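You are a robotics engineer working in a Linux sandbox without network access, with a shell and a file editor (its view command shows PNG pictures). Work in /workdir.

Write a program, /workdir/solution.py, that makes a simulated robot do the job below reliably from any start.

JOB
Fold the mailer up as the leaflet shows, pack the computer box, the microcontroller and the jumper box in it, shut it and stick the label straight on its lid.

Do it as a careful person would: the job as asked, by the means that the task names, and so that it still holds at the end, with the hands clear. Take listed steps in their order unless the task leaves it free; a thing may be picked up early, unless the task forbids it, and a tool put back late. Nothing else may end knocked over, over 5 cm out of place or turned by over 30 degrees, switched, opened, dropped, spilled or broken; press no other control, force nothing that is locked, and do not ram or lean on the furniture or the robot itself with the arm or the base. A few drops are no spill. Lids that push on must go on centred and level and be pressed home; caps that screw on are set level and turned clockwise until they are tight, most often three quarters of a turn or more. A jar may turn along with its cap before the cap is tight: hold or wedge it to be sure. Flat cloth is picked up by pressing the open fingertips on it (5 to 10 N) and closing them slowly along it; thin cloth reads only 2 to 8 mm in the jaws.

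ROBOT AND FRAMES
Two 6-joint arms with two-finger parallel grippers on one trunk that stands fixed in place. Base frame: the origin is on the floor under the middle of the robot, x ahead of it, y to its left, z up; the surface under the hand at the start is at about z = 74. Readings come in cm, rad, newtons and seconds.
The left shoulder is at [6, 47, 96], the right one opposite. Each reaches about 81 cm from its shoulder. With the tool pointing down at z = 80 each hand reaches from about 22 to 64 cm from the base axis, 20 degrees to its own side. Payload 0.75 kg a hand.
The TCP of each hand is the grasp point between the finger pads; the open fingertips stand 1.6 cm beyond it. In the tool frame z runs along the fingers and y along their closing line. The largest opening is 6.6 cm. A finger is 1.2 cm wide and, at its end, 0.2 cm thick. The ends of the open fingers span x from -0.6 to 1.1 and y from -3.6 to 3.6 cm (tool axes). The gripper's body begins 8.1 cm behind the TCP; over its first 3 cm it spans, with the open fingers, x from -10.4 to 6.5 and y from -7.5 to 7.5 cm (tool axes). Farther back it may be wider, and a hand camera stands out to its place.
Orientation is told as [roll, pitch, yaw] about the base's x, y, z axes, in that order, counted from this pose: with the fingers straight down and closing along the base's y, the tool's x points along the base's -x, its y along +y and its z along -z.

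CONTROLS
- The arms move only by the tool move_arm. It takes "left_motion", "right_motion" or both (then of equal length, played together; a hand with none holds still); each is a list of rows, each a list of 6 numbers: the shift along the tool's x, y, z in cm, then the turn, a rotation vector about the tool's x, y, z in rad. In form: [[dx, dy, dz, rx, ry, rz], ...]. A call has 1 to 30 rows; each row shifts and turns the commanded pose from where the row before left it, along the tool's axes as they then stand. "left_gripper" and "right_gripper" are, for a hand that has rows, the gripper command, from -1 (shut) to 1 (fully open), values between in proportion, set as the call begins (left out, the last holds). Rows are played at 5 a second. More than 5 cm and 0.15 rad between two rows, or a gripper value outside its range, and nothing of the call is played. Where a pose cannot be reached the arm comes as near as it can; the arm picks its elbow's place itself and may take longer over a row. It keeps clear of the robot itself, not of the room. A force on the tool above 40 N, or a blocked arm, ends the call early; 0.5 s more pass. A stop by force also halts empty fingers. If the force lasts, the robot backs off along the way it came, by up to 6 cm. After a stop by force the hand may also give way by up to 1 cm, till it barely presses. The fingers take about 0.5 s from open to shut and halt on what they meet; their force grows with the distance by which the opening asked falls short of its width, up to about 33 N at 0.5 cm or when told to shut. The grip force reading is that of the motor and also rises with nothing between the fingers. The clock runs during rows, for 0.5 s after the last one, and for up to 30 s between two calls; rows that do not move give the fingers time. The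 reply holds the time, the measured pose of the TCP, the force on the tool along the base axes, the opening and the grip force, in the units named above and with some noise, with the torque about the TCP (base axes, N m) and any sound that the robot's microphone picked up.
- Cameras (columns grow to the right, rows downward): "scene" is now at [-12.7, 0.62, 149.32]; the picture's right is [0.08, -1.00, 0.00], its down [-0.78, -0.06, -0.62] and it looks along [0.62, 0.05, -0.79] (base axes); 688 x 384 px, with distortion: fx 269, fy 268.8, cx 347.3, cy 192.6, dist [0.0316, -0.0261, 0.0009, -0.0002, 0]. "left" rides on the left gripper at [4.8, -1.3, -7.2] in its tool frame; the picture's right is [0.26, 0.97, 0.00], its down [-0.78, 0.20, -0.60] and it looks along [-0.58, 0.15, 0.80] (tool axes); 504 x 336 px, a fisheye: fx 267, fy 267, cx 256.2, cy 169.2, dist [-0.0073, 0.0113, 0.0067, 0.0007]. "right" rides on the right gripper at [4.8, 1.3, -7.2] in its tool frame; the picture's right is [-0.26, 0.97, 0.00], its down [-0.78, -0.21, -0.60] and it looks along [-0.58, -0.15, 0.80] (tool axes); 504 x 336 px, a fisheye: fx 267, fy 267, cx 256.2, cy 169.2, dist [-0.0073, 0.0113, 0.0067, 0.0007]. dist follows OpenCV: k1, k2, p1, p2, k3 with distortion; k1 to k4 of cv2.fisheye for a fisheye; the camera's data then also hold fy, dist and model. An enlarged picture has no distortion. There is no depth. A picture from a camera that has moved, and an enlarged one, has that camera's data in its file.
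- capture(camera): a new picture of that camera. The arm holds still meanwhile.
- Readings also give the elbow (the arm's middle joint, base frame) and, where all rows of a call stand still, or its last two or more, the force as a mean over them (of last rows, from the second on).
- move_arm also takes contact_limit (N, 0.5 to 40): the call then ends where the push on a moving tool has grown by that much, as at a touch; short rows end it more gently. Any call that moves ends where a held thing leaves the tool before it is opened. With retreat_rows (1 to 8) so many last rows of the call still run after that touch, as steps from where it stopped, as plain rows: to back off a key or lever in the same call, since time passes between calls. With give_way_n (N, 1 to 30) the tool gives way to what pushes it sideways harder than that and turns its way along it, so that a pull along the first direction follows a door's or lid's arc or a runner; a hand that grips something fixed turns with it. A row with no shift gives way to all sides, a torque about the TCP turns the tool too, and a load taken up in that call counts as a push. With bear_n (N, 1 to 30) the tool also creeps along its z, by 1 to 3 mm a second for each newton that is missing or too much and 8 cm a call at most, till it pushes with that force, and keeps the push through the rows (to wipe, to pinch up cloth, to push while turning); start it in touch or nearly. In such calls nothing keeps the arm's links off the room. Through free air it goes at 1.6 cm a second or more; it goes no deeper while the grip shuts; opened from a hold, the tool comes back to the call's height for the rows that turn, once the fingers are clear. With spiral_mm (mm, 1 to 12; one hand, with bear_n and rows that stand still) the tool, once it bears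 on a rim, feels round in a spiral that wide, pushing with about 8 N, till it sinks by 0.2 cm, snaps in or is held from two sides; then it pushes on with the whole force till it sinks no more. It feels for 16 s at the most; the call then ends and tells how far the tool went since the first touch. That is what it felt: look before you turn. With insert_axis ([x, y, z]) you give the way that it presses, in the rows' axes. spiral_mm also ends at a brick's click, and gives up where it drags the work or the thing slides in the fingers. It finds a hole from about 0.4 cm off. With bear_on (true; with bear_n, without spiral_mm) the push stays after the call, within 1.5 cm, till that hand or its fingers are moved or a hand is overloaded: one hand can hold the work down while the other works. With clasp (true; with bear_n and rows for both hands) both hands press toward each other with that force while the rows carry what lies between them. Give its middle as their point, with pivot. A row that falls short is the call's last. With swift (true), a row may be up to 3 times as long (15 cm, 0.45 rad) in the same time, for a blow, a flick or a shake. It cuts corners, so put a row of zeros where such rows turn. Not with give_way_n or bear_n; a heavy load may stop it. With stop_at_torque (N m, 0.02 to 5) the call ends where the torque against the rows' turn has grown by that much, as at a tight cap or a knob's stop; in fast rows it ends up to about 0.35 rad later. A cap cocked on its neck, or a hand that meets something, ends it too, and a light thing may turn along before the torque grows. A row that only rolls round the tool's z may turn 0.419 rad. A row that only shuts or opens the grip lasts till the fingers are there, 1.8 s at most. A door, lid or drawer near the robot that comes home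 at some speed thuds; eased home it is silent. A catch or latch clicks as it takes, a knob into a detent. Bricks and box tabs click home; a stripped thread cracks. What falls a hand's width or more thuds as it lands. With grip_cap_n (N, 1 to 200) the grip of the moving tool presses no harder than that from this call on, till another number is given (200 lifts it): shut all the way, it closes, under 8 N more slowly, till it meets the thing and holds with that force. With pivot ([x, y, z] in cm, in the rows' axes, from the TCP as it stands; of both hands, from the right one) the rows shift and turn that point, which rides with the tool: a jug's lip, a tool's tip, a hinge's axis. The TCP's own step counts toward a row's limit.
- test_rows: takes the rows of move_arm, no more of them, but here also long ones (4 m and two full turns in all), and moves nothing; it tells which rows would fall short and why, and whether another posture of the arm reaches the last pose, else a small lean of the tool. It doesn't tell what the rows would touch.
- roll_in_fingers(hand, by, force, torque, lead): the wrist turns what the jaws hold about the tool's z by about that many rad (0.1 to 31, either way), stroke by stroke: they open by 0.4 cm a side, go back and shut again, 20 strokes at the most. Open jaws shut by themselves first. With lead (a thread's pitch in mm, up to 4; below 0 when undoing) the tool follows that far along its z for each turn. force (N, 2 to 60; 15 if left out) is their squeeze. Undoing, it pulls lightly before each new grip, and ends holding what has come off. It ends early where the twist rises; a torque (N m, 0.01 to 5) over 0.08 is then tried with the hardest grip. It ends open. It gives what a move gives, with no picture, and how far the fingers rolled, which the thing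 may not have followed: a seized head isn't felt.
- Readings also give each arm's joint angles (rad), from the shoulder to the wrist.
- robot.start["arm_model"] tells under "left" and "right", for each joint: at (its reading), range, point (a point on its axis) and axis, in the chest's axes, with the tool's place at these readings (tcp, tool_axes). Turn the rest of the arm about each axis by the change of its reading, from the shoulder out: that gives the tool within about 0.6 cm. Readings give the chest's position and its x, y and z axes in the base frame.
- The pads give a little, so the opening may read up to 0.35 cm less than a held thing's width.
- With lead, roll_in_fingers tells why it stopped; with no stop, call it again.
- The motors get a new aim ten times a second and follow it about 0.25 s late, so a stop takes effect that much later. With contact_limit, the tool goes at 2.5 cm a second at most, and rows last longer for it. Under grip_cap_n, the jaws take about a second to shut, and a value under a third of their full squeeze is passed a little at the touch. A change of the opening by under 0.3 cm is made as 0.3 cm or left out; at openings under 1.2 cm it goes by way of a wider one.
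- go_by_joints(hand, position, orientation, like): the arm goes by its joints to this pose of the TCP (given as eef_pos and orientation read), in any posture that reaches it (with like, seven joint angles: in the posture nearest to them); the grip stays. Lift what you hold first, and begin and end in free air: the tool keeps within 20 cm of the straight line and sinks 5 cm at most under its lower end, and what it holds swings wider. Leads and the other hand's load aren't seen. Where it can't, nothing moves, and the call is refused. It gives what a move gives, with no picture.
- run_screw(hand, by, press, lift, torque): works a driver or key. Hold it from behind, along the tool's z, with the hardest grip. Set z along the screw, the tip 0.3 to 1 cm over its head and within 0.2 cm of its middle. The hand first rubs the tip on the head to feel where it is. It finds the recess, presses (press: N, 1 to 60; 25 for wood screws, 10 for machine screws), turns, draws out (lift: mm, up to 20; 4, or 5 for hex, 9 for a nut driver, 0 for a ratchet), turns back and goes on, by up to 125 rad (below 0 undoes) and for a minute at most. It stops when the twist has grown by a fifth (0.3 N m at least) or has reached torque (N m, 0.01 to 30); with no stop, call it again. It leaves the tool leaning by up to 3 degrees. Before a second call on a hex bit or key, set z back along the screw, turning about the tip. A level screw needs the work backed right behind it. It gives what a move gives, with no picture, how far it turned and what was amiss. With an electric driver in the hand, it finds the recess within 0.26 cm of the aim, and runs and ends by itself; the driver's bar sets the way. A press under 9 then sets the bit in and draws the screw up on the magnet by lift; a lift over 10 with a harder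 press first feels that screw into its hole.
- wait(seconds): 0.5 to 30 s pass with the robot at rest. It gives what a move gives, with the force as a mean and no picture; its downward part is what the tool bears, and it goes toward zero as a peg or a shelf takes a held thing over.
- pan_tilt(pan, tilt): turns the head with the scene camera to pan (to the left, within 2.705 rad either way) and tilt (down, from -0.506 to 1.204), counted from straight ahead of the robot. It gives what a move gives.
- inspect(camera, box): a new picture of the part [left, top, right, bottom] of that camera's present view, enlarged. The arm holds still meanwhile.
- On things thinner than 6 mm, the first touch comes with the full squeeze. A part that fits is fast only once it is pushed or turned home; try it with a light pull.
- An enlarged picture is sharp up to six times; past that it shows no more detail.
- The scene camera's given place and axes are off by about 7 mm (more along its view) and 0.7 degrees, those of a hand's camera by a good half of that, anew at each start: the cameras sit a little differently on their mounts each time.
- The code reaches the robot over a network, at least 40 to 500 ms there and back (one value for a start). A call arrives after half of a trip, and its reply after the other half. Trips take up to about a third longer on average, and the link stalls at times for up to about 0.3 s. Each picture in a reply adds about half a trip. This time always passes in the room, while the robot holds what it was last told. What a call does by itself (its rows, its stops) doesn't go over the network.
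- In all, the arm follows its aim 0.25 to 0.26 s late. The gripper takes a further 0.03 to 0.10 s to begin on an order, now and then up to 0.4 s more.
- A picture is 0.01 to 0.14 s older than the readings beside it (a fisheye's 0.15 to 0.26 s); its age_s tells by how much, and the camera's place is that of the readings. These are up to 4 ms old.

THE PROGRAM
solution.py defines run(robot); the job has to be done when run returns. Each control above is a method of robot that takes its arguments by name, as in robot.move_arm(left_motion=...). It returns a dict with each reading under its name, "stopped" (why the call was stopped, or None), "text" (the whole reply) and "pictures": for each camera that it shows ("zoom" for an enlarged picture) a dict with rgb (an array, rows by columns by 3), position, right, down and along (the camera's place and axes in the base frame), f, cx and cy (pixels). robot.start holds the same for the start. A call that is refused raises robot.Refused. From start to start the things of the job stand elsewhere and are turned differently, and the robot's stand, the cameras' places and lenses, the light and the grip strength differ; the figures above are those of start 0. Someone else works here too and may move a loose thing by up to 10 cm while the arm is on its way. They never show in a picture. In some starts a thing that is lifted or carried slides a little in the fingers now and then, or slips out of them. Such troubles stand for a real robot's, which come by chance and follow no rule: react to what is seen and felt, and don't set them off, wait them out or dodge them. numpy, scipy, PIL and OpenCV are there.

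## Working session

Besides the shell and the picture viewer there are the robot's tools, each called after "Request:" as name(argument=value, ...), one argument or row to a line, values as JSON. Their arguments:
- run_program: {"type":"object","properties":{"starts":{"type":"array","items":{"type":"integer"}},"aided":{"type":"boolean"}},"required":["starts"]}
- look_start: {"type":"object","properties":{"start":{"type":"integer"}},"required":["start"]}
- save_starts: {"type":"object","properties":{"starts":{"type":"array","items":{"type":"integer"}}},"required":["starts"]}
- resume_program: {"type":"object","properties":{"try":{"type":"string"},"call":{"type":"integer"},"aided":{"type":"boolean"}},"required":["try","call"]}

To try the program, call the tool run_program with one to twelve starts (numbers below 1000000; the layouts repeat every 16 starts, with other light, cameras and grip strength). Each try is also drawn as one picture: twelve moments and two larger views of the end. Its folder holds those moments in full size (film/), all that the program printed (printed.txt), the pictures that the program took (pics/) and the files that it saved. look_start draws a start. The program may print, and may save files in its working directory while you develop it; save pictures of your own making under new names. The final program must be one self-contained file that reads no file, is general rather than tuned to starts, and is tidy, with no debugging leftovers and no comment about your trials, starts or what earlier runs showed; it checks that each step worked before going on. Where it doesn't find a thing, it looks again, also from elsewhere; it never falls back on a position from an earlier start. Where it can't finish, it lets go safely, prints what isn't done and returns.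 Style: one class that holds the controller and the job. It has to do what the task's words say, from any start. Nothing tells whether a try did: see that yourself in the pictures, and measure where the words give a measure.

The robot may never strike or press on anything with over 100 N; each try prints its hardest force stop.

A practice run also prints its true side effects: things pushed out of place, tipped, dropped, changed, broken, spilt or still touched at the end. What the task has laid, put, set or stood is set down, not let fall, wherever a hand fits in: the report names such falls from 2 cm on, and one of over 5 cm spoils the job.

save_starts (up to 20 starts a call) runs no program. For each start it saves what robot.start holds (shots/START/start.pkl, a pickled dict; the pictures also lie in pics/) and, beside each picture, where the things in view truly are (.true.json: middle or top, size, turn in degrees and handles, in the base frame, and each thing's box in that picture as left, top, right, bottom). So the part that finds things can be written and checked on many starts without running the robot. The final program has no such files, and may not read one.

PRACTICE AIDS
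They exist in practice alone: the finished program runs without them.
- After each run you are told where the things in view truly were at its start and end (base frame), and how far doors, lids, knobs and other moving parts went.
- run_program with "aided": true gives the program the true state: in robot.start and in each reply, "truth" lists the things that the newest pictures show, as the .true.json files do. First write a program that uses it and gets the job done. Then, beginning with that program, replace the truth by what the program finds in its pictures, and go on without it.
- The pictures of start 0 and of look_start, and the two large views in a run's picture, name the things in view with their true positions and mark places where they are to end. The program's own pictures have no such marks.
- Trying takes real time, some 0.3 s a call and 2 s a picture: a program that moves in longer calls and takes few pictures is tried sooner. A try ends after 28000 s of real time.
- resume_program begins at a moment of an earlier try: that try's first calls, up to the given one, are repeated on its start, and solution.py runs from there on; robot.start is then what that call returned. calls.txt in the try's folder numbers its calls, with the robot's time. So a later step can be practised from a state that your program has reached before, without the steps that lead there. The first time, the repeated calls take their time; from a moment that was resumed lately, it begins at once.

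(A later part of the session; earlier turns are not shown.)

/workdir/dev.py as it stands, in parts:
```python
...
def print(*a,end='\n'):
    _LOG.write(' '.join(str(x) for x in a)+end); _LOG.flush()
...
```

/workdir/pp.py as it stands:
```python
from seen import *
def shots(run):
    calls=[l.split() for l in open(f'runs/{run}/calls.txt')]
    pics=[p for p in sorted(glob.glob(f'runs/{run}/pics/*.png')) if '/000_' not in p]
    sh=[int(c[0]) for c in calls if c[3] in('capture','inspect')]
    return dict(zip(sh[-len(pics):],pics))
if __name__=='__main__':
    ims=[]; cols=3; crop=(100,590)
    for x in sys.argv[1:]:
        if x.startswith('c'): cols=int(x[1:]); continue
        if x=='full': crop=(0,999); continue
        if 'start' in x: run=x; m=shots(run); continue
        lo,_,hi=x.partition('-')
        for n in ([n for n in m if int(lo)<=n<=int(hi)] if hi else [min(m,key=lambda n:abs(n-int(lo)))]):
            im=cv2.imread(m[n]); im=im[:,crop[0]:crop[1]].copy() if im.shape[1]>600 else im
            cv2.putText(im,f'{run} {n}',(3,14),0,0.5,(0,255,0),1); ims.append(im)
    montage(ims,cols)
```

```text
truly, at the start (base frame, cm): mailer middle [29.9, 13.1, 74.1], turned -86.0 degrees; computer box middle [43.2, 32.3, 74.8], turned -84.0 degrees; mailer inside top [30.3, 13.1, 74.3], turned -86.0 degrees; microcontroller middle [25.3, -14.7, 74.8], turned 156.0 degrees; jumper box middle [59.2, 36.2, 74.8], turned 134.0 degrees; label middle [41.2, -11.2, 81.6], turned -90.0 degrees; mailer right wall top middle [30.9, -2.4, 74.1], turned to 0.0 degrees (shut 90.0, open 0.0); mailer right inner wall middle [31.1, -5.8, 74.1], turned to 0.0 degrees (shut 90.0, open 0.0); mailer right outer wall middle [30.7, 1.1, 74.1], turned to -0.0 degrees (shut 90.0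, open 0.0); mailer right back ear middle [39.3, 2.7, 74.1], turned to 0.0 degrees (shut 90.0, open 0.0); label feeder middle [47.3, -11.2, 77.7], turned -90.0 degrees; mailer left back ear middle [37.7, 24.6, 74.1], turned to 0.0 degrees (shut 90.0, open 0.0); mailer right front ear middle [22.0, 1.5, 74.1], turned to -0.0 degrees (shut 90.0, open 0.0); mailer right lid wing middle [48.0, 4.3, 74.1], turned to 0.0 degrees (shut 90.0, open 0.0); mailer left wall top middle [28.8, 28.5, 74.1], turned to 0.0 degrees (shut 90.0, open 0.0); mailer left outer wall middle [29.0, 25.0, 74.1], turned to -0.0 degrees (shut 90.0, open 0.0)
truly, at the end (base frame, cm): mailer middle [33.8, 6.5, 74.1], turned -95.0 degrees; computer box middle [34.8, 9.0, 75.1], turned -4.0 degrees; mailer inside top [34.2, 6.5, 74.3], turned -95.0 degrees; microcontroller middle [33.6, 3.0, 75.1], turned -5.0 degrees; jumper box middle [66.7, 35.7, 74.8], turned 136.0 degrees; label middle [41.2, -11.2, 81.6], turned -90.0 degrees; red thumb nut middle [37.5, -32.8, 79.3], turned -90.0 degrees; battery case lid middle [37.5, -39.0, 79.7], turned -90.0 degrees; battery case middle [37.5, -39.0, 77.2], turned -90.0 degrees; red thumb nut middle [37.5, -45.2, 79.3], turned -90.0 degrees; white frame sheet middle [33.5, 47.0, 75.4], turned -92.0 degrees; green kit board middle [37.5, -39.0, 74.8], turned -90.0 degrees; sheet rest middle [39.0, 47.0, 74.6], turned -90.0 degrees; cell middle [47.0, -30.1, 75.9], turned -90.0 degrees; brown spacer sheet middle [44.5, 47.0, 75.4], turned -91.0 degrees; scorched cell middle [47.0, -25.1, 75.9], turned -90.0 degrees
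truly, parts that move: mailer right wall top turns from 90 (shut) to 0 (open) degrees: 0 at the start, -0.1 to 99.4 on the way, 92.9 at the end; mailer right inner wall turns from 90 (shut) to 0 (open) degrees: 0 at the start, 0 to 103.9 on the way, 86.5 at the end; mailer right outer wall turns from 90 (shut) to 0 (open) degrees: -0 at the start, -1.9 to 90.6 on the way, 89.6 at the end; mailer right back ear turns from 90 (shut) to 0 (open) degrees: 0 at the start, -19.9 to 159.7 on the way, 89.8 at the end; mailer left back ear turns from 90 (shut) to 0 (open) degrees: 0 at the start, -26.2 to 144.2 on the way, 89.5 at the end; mailer right front ear turns from 90 (shut) to 0 (open) degrees: -0 at the start, -21.2 to 161.6 on the way, 89.8 at the end; mailer right lid wing turns from 90 (shut) to 0 (open) degrees: 0 at the start, -10.4 to 0.1 on the way, -10.1 at the end; mailer left wall top turns from 90 (shut) to 0 (open) degrees: 0 at the start, -0.3 to 100.1 on the way, 92.4 at the end
setback: the jumper box is out of reach
setback: there is no room to take the jumper box
setback: there is no room to take the jumper box
setback: there is no room to take the jumper box
setback: there is no room to take the jumper box
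Not done: packing the jumper box; folding the left wing; folding the right wing; shutting the lid; sticking the label on

start 127: the program ran to its end; ended at 1112 s after 522 calls; force stops 0; side effects: none; picture: runs/098_start127/film.png
truly, at the start (base frame, cm): mailer middle [33.6, -1.4, 74.1], turned -79.0 degrees; computer box middle [47.6, 20.9, 74.8], turned -79.0 degrees; mailer inside top [34.0, -1.3, 74.3], turned -79.0 degrees; microcontroller middle [40.0, -26.4, 74.8], turned 164.0 degrees; jumper box middle [59.1, 23.4, 74.8], turned -145.0 degrees; label middle [46.2, -22.4, 81.6], turned -81.0 degrees; mailer left wall top middle [30.7, 13.8, 74.1], turned to 0.0 degrees (shut 90.0, open 0.0); mailer left outer wall middle [31.4, 10.4, 74.1], turned to -0.0 degrees (shut 90.0, open 0.0); mailer left inner wall middle [30.1, 17.2, 74.1], turned to 0.0 degrees (shut 90.0, open 0.0); mailer left back ear middle [40.1, 11.1, 74.1], turned to 0.0 degrees (shut 90.0, open 0.0); mailer left front ear middle [23.0, 7.8, 74.1], turned to -0.0 degrees (shut 90.0, open 0.0); mailer left lid wing middle [48.9, 11.8, 74.1], turned to 0.0 degrees (shut 90.0, open 0.0); mailer back wall middle [42.3, 0.3, 74.1], turned to -0.0 degrees (shut 90.0, open 0.0); mailer front wall middle [25.0, -3.0, 74.1], turned to 0.0 degrees (shut 90.0, open 0.0); mailer right front ear middle [27.2, -13.8, 74.1], turned to -0.0 degrees (shut 90.0, open 0.0); mailer right outer wall middle [35.9, -13.2, 74.1], turned to -0.0 degrees (shut 90.0, open 0.0)
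truly, at the end (base frame, cm): mailer middle [34.3, 3.8, 74.1], turned -98.0 degrees; label middle [34.3, 2.3, 80.4], turned -98.0 degrees; white frame sheet middle [38.5, 37.0, 75.4], turned -92.0 degrees; sheet rest middle [44.0, 37.0, 74.6], turned -90.0 degrees; red thumb nut middle [42.5, -42.8, 79.3], turned -90.0 degrees; mailer left wall top middle [35.4, 12.2, 80.5], turned to 87.9 degrees (shut 90.0, open 0.0); brass thumb nut middle [33.5, 49.2, 75.4], turned 90.0 degrees; mailer left front ear middle [32.3, 12.6, 77.2], turned to 89.5 degrees (shut 90.0, open 0.0); mailer left outer wall middle [35.4, 12.5, 77.3], turned to 89.6 degrees (shut 90.0, open 0.0); brown spacer sheet middle [49.5, 37.0, 75.4], turned -91.0 degrees; mailer left inner wall middle [35.3, 11.8, 77.4], turned to 91.5 degrees (shut 90.0, open 0.0); mailer left lid wing middle [35.4, 11.1, 77.9], turned to 96.1 degrees (shut 90.0, open 0.0); mailer right wall top middle [33.1, -4.7, 80.4], turned to 90.8 degrees (shut 90.0, open 0.0); label feeder middle [52.2, -21.4, 77.7], turned -81.0 degrees; scorched cell middle [52.0, -35.1, 75.9], turned -90.0 degrees; battery case lid middle [42.5, -49.0, 79.7], turned -90.0 degrees
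truly, parts that move: mailer left wall top turns from 90 (shut) to 0 (open) degrees: 0 at the start, -0.2 to 100.1 on the way, 87.9 at the end; mailer left outer wall turns from 90 (shut) to 0 (open) degrees: -0 at the start, -0 to 90.5 on the way, 89.6 at the end; mailer left inner wall turns from 90 (shut) to 0 (open) degrees: 0 at the start, -0.2 to 110.5 on the way, 91.5 at the end; mailer left back ear turns from 90 (shut) to 0 (open) degrees: 0 at the start, -26.6 to 141.9 on the way, 89.5 at the end; mailer left front ear turns from 90 (shut) to 0 (open) degrees: -0 at the start, -27.2 to 155 on the way, 89.5 at the end; mailer left lid wing turns from 90 (shut) to 0 (open) degrees: 0 at the start, 0 to 161.5 on the way, 96.1 at the end; mailer back wall turns from 90 (shut) to 0 (open) degrees: -0 at the start, -0.1 to 108.4 on the way, 90.9 at the end; mailer front wall turns from 90 (shut) to 0 (open) degrees: 0 at the start, 0 to 109.6 on the way, 89.4 at the end
The job is done.

start 128: the program ran to its end; ended at 1208 s after 527 calls; force stops 0; side effects: none; picture: runs/098_start128/film.png
truly, at the start (base frame, cm): mailer middle [29.5, -3.5, 74.1], turned -97.0 degrees; computer box middle [44.5, 16.0, 74.8], turned -68.0 degrees; mailer inside top [29.9, -3.6, 74.3], turned -97.0 degrees; microcontroller middle [27.9, -30.6, 74.8], turned -17.0 degrees; jumper box middle [59.0, 16.8, 74.8], turned -118.0 degrees; label middle [41.1, -26.2, 81.6], turned -89.0 degrees; label feeder middle [47.2, -26.2, 77.7], turned -89.0 degrees; mailer right back ear middle [36.7, -15.5, 74.1], turned to 0.0 degrees (shut 90.0, open 0.0); mailer right lid wing middle [45.6, -15.7, 74.1], turned to 0.0 degrees (shut 90.0, open 0.0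); scorched cell middle [47.0, -40.1, 75.9], turned -90.0 degrees; mailer right inner wall middle [27.1, -22.3, 74.1], turned to 0.0 degrees (shut 90.0, open 0.0); mailer right wall top middle [27.6, -18.9, 74.1], turned to 0.0 degrees (shut 90.0, open 0.0); mailer right outer wall middle [28.0, -15.4, 74.1], turned to -0.0 degrees (shut 90.0, open 0.0); red thumb nut middle [37.5, -47.8, 79.3], turned -90.0 degrees; cell middle [47.0, -45.1, 75.9], turned -90.0 degrees; mailer left outer wall middle [31.1, 8.4, 74.1], turned to -0.0 degrees (shut 90.0, open 0.0)
truly, at the end (base frame, cm): mailer middle [32.8, 0.8, 74.1], turned -96.0 degrees; label middle [32.3, -1.0, 80.5], turned -97.0 degrees; white frame sheet middle [33.5, 32.0, 75.4], turned -92.0 degrees; sheet rest middle [39.0, 32.0, 74.6], turned -90.0 degrees; brown spacer sheet middle [44.5, 32.0, 75.4], turned -91.0 degrees; label feeder middle [47.2, -26.2, 77.7], turned -90.0 degrees; red thumb nut middle [37.5, -47.8, 79.3], turned -90.0 degrees; mailer left wall top middle [33.8, 9.2, 80.5], turned to 87.4 degrees (shut 90.0, open 0.0); mailer right wall top middle [31.9, -7.7, 80.5], turned to 85.9 degrees (shut 90.0, open 0.0); mailer left outer wall middle [33.8, 9.6, 77.3], turned to 89.6 degrees (shut 90.0, open 0.0); mailer left front ear middle [30.6, 9.6, 77.2], turned to 89.5 degrees (shut 90.0, open 0.0); mailer right outer wall middle [31.8, -8.0, 77.3], turned to 89.6 degrees (shut 90.0, open 0.0); mailer left inner wall middle [33.7, 8.9, 77.4], turned to 91.9 degrees (shut 90.0, open 0.0); mailer left lid wing middle [33.8, 8.2, 77.9], turned to 95.0 degrees (shut 90.0, open 0.0); mailer right inner wall middle [31.9, -7.3, 77.4], turned to 93.4 degrees (shut 90.0, open 0.0); mailer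 right front ear middle [28.7, -7.3, 77.2], turned to 89.5 degrees (shut 90.0, open 0.0)
truly, parts that move: mailer right back ear turns from 90 (shut) to 0 (open) degrees: 0 at the start, -19.9 to 151.3 on the way, 89.5 at the end; mailer right lid wing turns from 90 (shut) to 0 (open) degrees: 0 at the start, -7.8 to 163.5 on the way, 97.3 at the end; mailer right inner wall turns from 90 (shut) to 0 (open) degrees: 0 at the start, 0 to 110.4 on the way, 93.4 at the end; mailer right wall top turns from 90 (shut) to 0 (open) degrees: 0 at the start, -0.3 to 99.1 on the way, 85.9 at the end; mailer right outer wall turns from 90 (shut) to 0 (open) degrees: -0 at the start, -0.4 to 90.4 on the way, 89.6 at the end; mailer left outer wall turns from 90 (shut) to 0 (open) degrees: -0 at the start, -0 to 90.6 on the way, 89.6 at the end; mailer left inner wall turns from 90 (shut) to 0 (open) degrees: 0 at the start, 0 to 108.8 on the way, 91.9 at the end; mailer left wall top turns from 90 (shut) to 0 (open) degrees: 0 at the start, -0.2 to 100.3 on the way, 87.4 at the end
The job is done.

start 130: the program ran to its end; ended at 1112 s after 518 calls; force stops 0; side effects: none; picture: runs/098_start130/film.png
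truly, at the start (base frame, cm): mailer middle [32.1, 2.5, 74.1], turned -82.0 degrees; computer box middle [44.6, 26.9, 74.8], turned -83.0 degrees; mailer inside top [32.5, 2.5, 74.3], turned -82.0 degrees; microcontroller middle [23.3, -20.9, 74.8], turned 33.0 degrees; jumper box middle [55.4, 31.6, 74.8], turned -22.0 degrees; label middle [42.2, -17.6, 81.6], turned -82.0 degrees; mailer right front ear middle [25.0, -9.6, 74.1], turned to -0.0 degrees (shut 90.0, open 0.0); mailer right outer wall middle [33.7, -9.4, 74.1], turned to -0.0 degrees (shut 90.0, open 0.0); mailer front wall middle [23.4, 1.3, 74.1], turned to 0.0 degrees (shut 90.0, open 0.0); mailer right wall top middle [34.2, -12.9, 74.1], turned to 0.0 degrees (shut 90.0, open 0.0); mailer right inner wall middle [34.6, -16.3, 74.1], turned to 0.0 degrees (shut 90.0, open 0.0); mailer left inner wall middle [29.5, 21.2, 74.1], turned to 0.0 degrees (shut 90.0, open 0.0); mailer left wall top middle [30.0, 17.8, 74.1], turned to 0.0 degrees (shut 90.0, open 0.0); mailer right back ear middle [42.2, -7.3, 74.1], turned to 0.0 degrees (shut 90.0, open 0.0); mailer left outer wall middle [30.5, 14.4, 74.1], turned to -0.0 degrees (shut 90.0, open 0.0); mailer left back ear middle [39.2, 14.5, 74.1], turned to 0.0 degrees (shut 90.0, open 0.0)
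truly, at the end (base frame, cm): mailer middle [33.5, 9.6, 74.1], turned -95.0 degrees; label middle [33.4, 7.6, 80.4], turned -97.0 degrees; white frame sheet middle [33.5, 42.0, 75.4], turned -92.0 degrees; red thumb nut middle [37.5, -37.8, 79.3], turned -90.0 degrees; sheet rest middle [39.0, 42.0, 74.6], turned -90.0 degrees; mailer left wall top middle [34.2, 18.1, 80.5], turned to 86.4 degrees (shut 90.0, open 0.0); brown spacer sheet middle [44.5, 42.0, 75.4], turned -91.0 degrees; mailer left outer wall middle [34.3, 18.4, 77.3], turned to 89.6 degrees (shut 90.0, open 0.0); mailer left front ear middle [31.1, 18.4, 77.2], turned to 89.5 degrees (shut 90.0, open 0.0); scorched cell middle [47.0, -30.1, 75.9], turned -90.0 degrees; mailer left inner wall middle [34.2, 17.7, 77.4], turned to 93.0 degrees (shut 90.0, open 0.0); mailer left lid wing middle [34.3, 17.1, 77.9], turned to 93.8 degrees (shut 90.0, open 0.0); battery case lid middle [37.5, -44.0, 79.7], turned -90.0 degrees; label feeder middle [48.2, -16.7, 77.7], turned -82.0 degrees; battery case middle [37.5, -44.0, 77.2], turned -90.0 degrees; brass thumb nut middle [28.5, 54.2, 75.4], turned 90.0 degrees
truly, parts that move: mailer right front ear turns from 90 (shut) to 0 (open) degrees: -0 at the start, -23.4 to 161.8 on the way, 89.5 at the end; mailer right outer wall turns from 90 (shut) to 0 (open) degrees: -0 at the start, -0.6 to 90.5 on the way, 89.6 at the end; mailer front wall turns from 90 (shut) to 0 (open) degrees: 0 at the start, 0 to 109.9 on the way, 89.4 at the end; mailer right wall top turns from 90 (shut) to 0 (open) degrees: 0 at the start, -0.3 to 99.2 on the way, 89.7 at the end; mailer right inner wall turns from 90 (shut) to 0 (open) degrees: 0 at the start, 0 to 110.8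 on the way, 89.7 at the end; mailer left inner wall turns from 90 (shut) to 0 (open) degrees: 0 at the start, -1.6 to 109.3 on the way, 93 at the end; mailer left wall top turns from 90 (shut) to 0 (open) degrees: 0 at the start, -0.2 to 98.7 on the way, 86.4 at the end; mailer right back ear turns from 90 (shut) to 0 (open) degrees: 0 at the start, -18.4 to 155.9 on the way, 89.5 at the end
The job is done.

start 133: the program ran to its end; ended at 1251 s after 546 calls; force stops 0; side effects: none; picture: runs/098_start133/film.png
truly, at the start (base frame, cm): mailer middle [27.0, 8.5, 74.1], turned -99.0 degrees; computer box middle [45.9, 25.6, 74.8], turned -110.0 degrees; mailer inside top [27.4, 8.5, 74.3], turned -99.0 degrees; microcontroller middle [31.9, -17.8, 74.8], turned 122.0 degrees; jumper box middle [56.3, 22.4, 74.8], turned 139.0 degrees; label middle [41.7, -18.3, 81.6], turned -89.0 degrees; mailer left wall top middle [29.4, 23.8, 74.1], turned to 0.0 degrees (shut 90.0, open 0.0); mailer left inner wall middle [29.9, 27.2, 74.1], turned to 0.0 degrees (shut 90.0, open 0.0); mailer left back ear middle [37.3, 18.1, 74.1], turned to 0.0 degrees (shut 90.0, open 0.0); mailer left outer wall middle [28.9, 20.4, 74.1], turned to -0.0 degrees (shut 90.0, open 0.0); mailer right back ear middle [33.9, -3.6, 74.1], turned to 0.0 degrees (shut 90.0, open 0.0); label feeder middle [47.8, -18.3, 77.7], turned -89.0 degrees; mailer right inner wall middle [24.2, -10.2, 74.1], turned to 0.0 degrees (shut 90.0, open 0.0); mailer right wall top middle [24.7, -6.8, 74.1], turned to 0.0 degrees (shut 90.0, open 0.0); mailer right outer wall middle [25.2, -3.3, 74.1], turned to -0.0 degrees (shut 90.0, open 0.0); mailer right lid wing middle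 [42.8, -4.0, 74.1], turned to 0.0 degrees (shut 90.0, open 0.0)
truly, at the end (base frame, cm): mailer middle [33.4, 8.7, 74.1], turned -96.0 degrees; label middle [33.4, 6.4, 80.5], turned -98.0 degrees; white frame sheet middle [33.5, 42.0, 75.4], turned -92.0 degrees; red thumb nut middle [37.5, -37.8, 79.3], turned -90.0 degrees; sheet rest middle [39.0, 42.0, 74.6], turned -90.0 degrees; mailer left wall top middle [34.3, 17.1, 80.5], turned to 88.8 degrees (shut 90.0, open 0.0); brown spacer sheet middle [44.5, 42.0, 75.4], turned -91.0 degrees; mailer left front ear middle [31.2, 17.5, 77.2], turned to 89.5 degrees (shut 90.0, open 0.0); mailer left outer wall middle [34.4, 17.5, 77.3], turned to 89.6 degrees (shut 90.0, open 0.0); scorched cell middle [47.0, -30.0, 75.9], turned -90.0 degrees; label feeder middle [47.8, -18.2, 77.7], turned -90.0 degrees; mailer left inner wall middle [34.3, 16.8, 77.4], turned to 90.6 degrees (shut 90.0, open 0.0); mailer left lid wing middle [34.3, 16.1, 77.9], turned to 94.7 degrees (shut 90.0, open 0.0); battery case lid middle [37.5, -44.0, 79.7], turned -90.0 degrees; battery case middle [37.5, -44.0, 77.2], turned -90.0 degrees; brass thumb nut middle [28.5, 54.2, 75.4], turned 90.0 degrees
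truly, parts that move: mailer left wall top turns from 90 (shut) to 0 (open) degrees: 0 at the start, -0.2 to 100.1 on the way, 88.8 at the end; mailer left inner wall turns from 90 (shut) to 0 (open) degrees: 0 at the start, -0.7 to 100.7 on the way, 90.6 at the end; mailer left back ear turns from 90 (shut) to 0 (open) degrees: 0 at the start, -29.4 to 143.7 on the way, 89.5 at the end; mailer left outer wall turns from 90 (shut) to 0 (open) degrees: -0 at the start, -0 to 90.5 on the way, 89.6 at the end; mailer right back ear turns from 90 (shut) to 0 (open) degrees: 0 at the start, -19.2 to 153.2 on the way, 89.5 at the end; mailer right inner wall turns from 90 (shut) to 0 (open) degrees: 0 at the start, -0.2 to 100.5 on the way, 87.9 at the end; mailer right wall top turns from 90 (shut) to 0 (open) degrees: 0 at the start, -0.3 to 99.2 on the way, 91.4 at the end; mailer right outer wall turns from 90 (shut) to 0 (open) degrees: -0 at the start, -0.5 to 90.4 on the way, 89.6 at the end
setback: the computer box is not in the hand
The job is done.

start 135: the program ran to its end; ended at 1182 s after 533 calls; force stops 0; side effects: none; picture: runs/098_start135/film.png
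truly, at the start (base frame, cm): mailer middle [30.6, 3.9, 74.1], turned -78.0 degrees; computer box middle [43.0, 26.5, 74.8], turned -76.0 degrees; mailer inside top [31.0, 4.0, 74.3], turned -78.0 degrees; microcontroller middle [32.8, -21.9, 74.8], turned 1.0 degrees; jumper box middle [54.9, 25.5, 74.8], turned -138.0 degrees; label middle [39.8, -16.7, 81.6], turned -95.0 degrees; mailer left lid wing middle [45.6, 17.3, 74.1], turned to 0.0 degrees (shut 90.0, open 0.0); mailer right wall top middle [33.9, -11.3, 74.1], turned to 0.0 degrees (shut 90.0, open 0.0); mailer right outer wall middle [33.2, -7.8, 74.1], turned to -0.0 degrees (shut 90.0, open 0.0); mailer right inner wall middle [34.6, -14.6, 74.1], turned to 0.0 degrees (shut 90.0, open 0.0); label feeder middle [45.9, -17.2, 77.7], turned -95.0 degrees; mailer left back ear middle [36.8, 16.5, 74.1], turned to 0.0 degrees (shut 90.0, open 0.0); mailer right back ear middle [41.4, -5.1, 74.1], turned to 0.0 degrees (shut 90.0, open 0.0); mailer right front ear middle [24.5, -8.7, 74.1], turned to -0.0 degrees (shut 90.0, open 0.0); brown spacer sheet middle [44.5, 42.0, 75.4], turned -91.0 degrees; mailer left inner wall middle [26.7, 22.4, 74.1], turned to 0.0 degrees (shut 90.0, open 0.0)
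truly, at the end (base frame, cm): mailer middle [33.4, 11.0, 74.1], turned -98.0 degrees; label middle [33.2, 9.1, 80.4], turned -100.0 degrees; white frame sheet middle [33.5, 42.0, 75.4], turned -92.0 degrees; red thumb nut middle [37.5, -37.8, 79.3], turned -90.0 degrees; sheet rest middle [39.0, 42.0, 74.6], turned -90.0 degrees; mailer left wall top middle [34.6, 19.4, 80.4], turned to 91.4 degrees (shut 90.0, open 0.0); label feeder middle [45.8, -17.3, 77.7], turned -94.0 degrees; brown spacer sheet middle [44.5, 42.0, 75.4], turned -91.0 degrees; mailer left front ear middle [31.4, 19.8, 77.2], turned to 89.5 degrees (shut 90.0, open 0.0); mailer left outer wall middle [34.6, 19.7, 77.3], turned to 89.6 degrees (shut 90.0, open 0.0); mailer left inner wall middle [34.5, 19.0, 77.3], turned to 87.9 degrees (shut 90.0, open 0.0); mailer left lid wing middle [34.6, 18.5, 77.9], turned to 91.8 degrees (shut 90.0, open 0.0); scorched cell middle [47.0, -30.0, 75.9], turned -90.0 degrees; battery case lid middle [37.5, -44.0, 79.7], turned -90.0 degrees; cell middle [47.0, -35.0, 75.9], turned -90.0 degrees; brass thumb nut middle [28.5, 54.2, 75.4], turned 90.0 degrees
truly, parts that move: mailer left lid wing turns from 90 (shut) to 0 (open) degrees: 0 at the start, 0 to 154.4 on the way, 91.8 at the end; mailer right wall top turns from 90 (shut) to 0 (open) degrees: 0 at the start, -0.3 to 100 on the way, 92.7 at the end; mailer right outer wall turns from 90 (shut) to 0 (open) degrees: -0 at the start, -0 to 90.6 on the way, 89.6 at the end; mailer right inner wall turns from 90 (shut) to 0 (open) degrees: 0 at the start, -0.1 to 109.5 on the way, 86.7 at the end; mailer left back ear turns from 90 (shut) to 0 (open) degrees: 0 at the start, -29.2 to 143.6 on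 the way, 89.5 at the end; mailer right back ear turns from 90 (shut) to 0 (open) degrees: 0 at the start, -20.2 to 160 on the way, 89.5 at the end; mailer right front ear turns from 90 (shut) to 0 (open) degrees: -0 at the start, -20.8 to 161.8 on the way, 89.7 at the end; mailer left inner wall turns from 90 (shut) to 0 (open) degrees: 0 at the start, 0 to 109.7 on the way, 87.9 at the end
The job is done.
```

```bash
cd /workdir && python3 pp.py c3 full 098_start126 385-450 && python3 - <<'E'
import cv2
im=cv2.imread('tmp/b.png'); print(im.shape); cv2.imwrite('tmp/b.png',im[:1536])
E
tail -75 runs/098_start126/calls.txt | tr '\n' ';'
```

```text
(3456, 2064, 3)
376 746.9 s inspect;377 747.3 s inspect;378 751.3 s move_arm;379 753.0 s move_arm;380 755.3 s move_arm;381 757.5 s move_arm;382 758.7 s move_arm;383 759.9 s move_arm;384 763.7 s move_arm;385 763.8 s inspect;386 765.2 s move_arm;387 766.7 s move_arm;388 766.8 s capture;389 766.9 s inspect;390 772.8 s move_arm;391 772.9 s capture;392 774.7 s move_arm;393 776.7 s move_arm;394 778.1 s move_arm;395 784.0 s move_arm;396 787.1 s move_arm;397 788.1 s move_arm;398 789.3 s move_arm;399 791.7 s move_arm;400 798.0 s move_arm;401 798.0 s inspect;402 798.3 s inspect;403 798.4 s inspect;404 799.9 s move_arm;405 800.0 s capture;406 800.1 s inspect;407 802.3 s move_arm;408 802.4 s capture;409 804.3 s move_arm;410 806.8 s move_arm;411 808.2 s move_arm;412 817.2 s move_arm;413 821.8 s move_arm;414 825.0 s move_arm;415 825.9 s move_arm;416 827.1 s move_arm;417 829.7 s move_arm;418 836.3 s move_arm;419 836.4 s inspect;420 836.6 s inspect;421 836.8 s inspect;422 838.1 s move_arm;423 838.2 s capture;424 838.3 s inspect;425 838.5 s inspect;426 840.9 s move_arm;427 842.1 s move_arm;428 843.5 s move_arm;429 844.9 s move_arm;430 844.9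 s inspect;431 845.2 s capture;432 845.3 s inspect;433 847.8 s move_arm;434 849.0 s move_arm;435 850.3 s move_arm;436 851.7 s move_arm;437 851.8 s inspect;438 852.0 s capture;439 852.2 s inspect;440 854.6 s move_arm;441 855.8 s move_arm;442 857.2 s move_arm;443 858.5 s move_arm;444 858.6 s inspect;445 858.9 s capture;446 859.0 s inspect;447 861.5 s move_arm;448 862.6 s move_arm;449 864.0 s move_arm;450 865.2 s move_arm;
```

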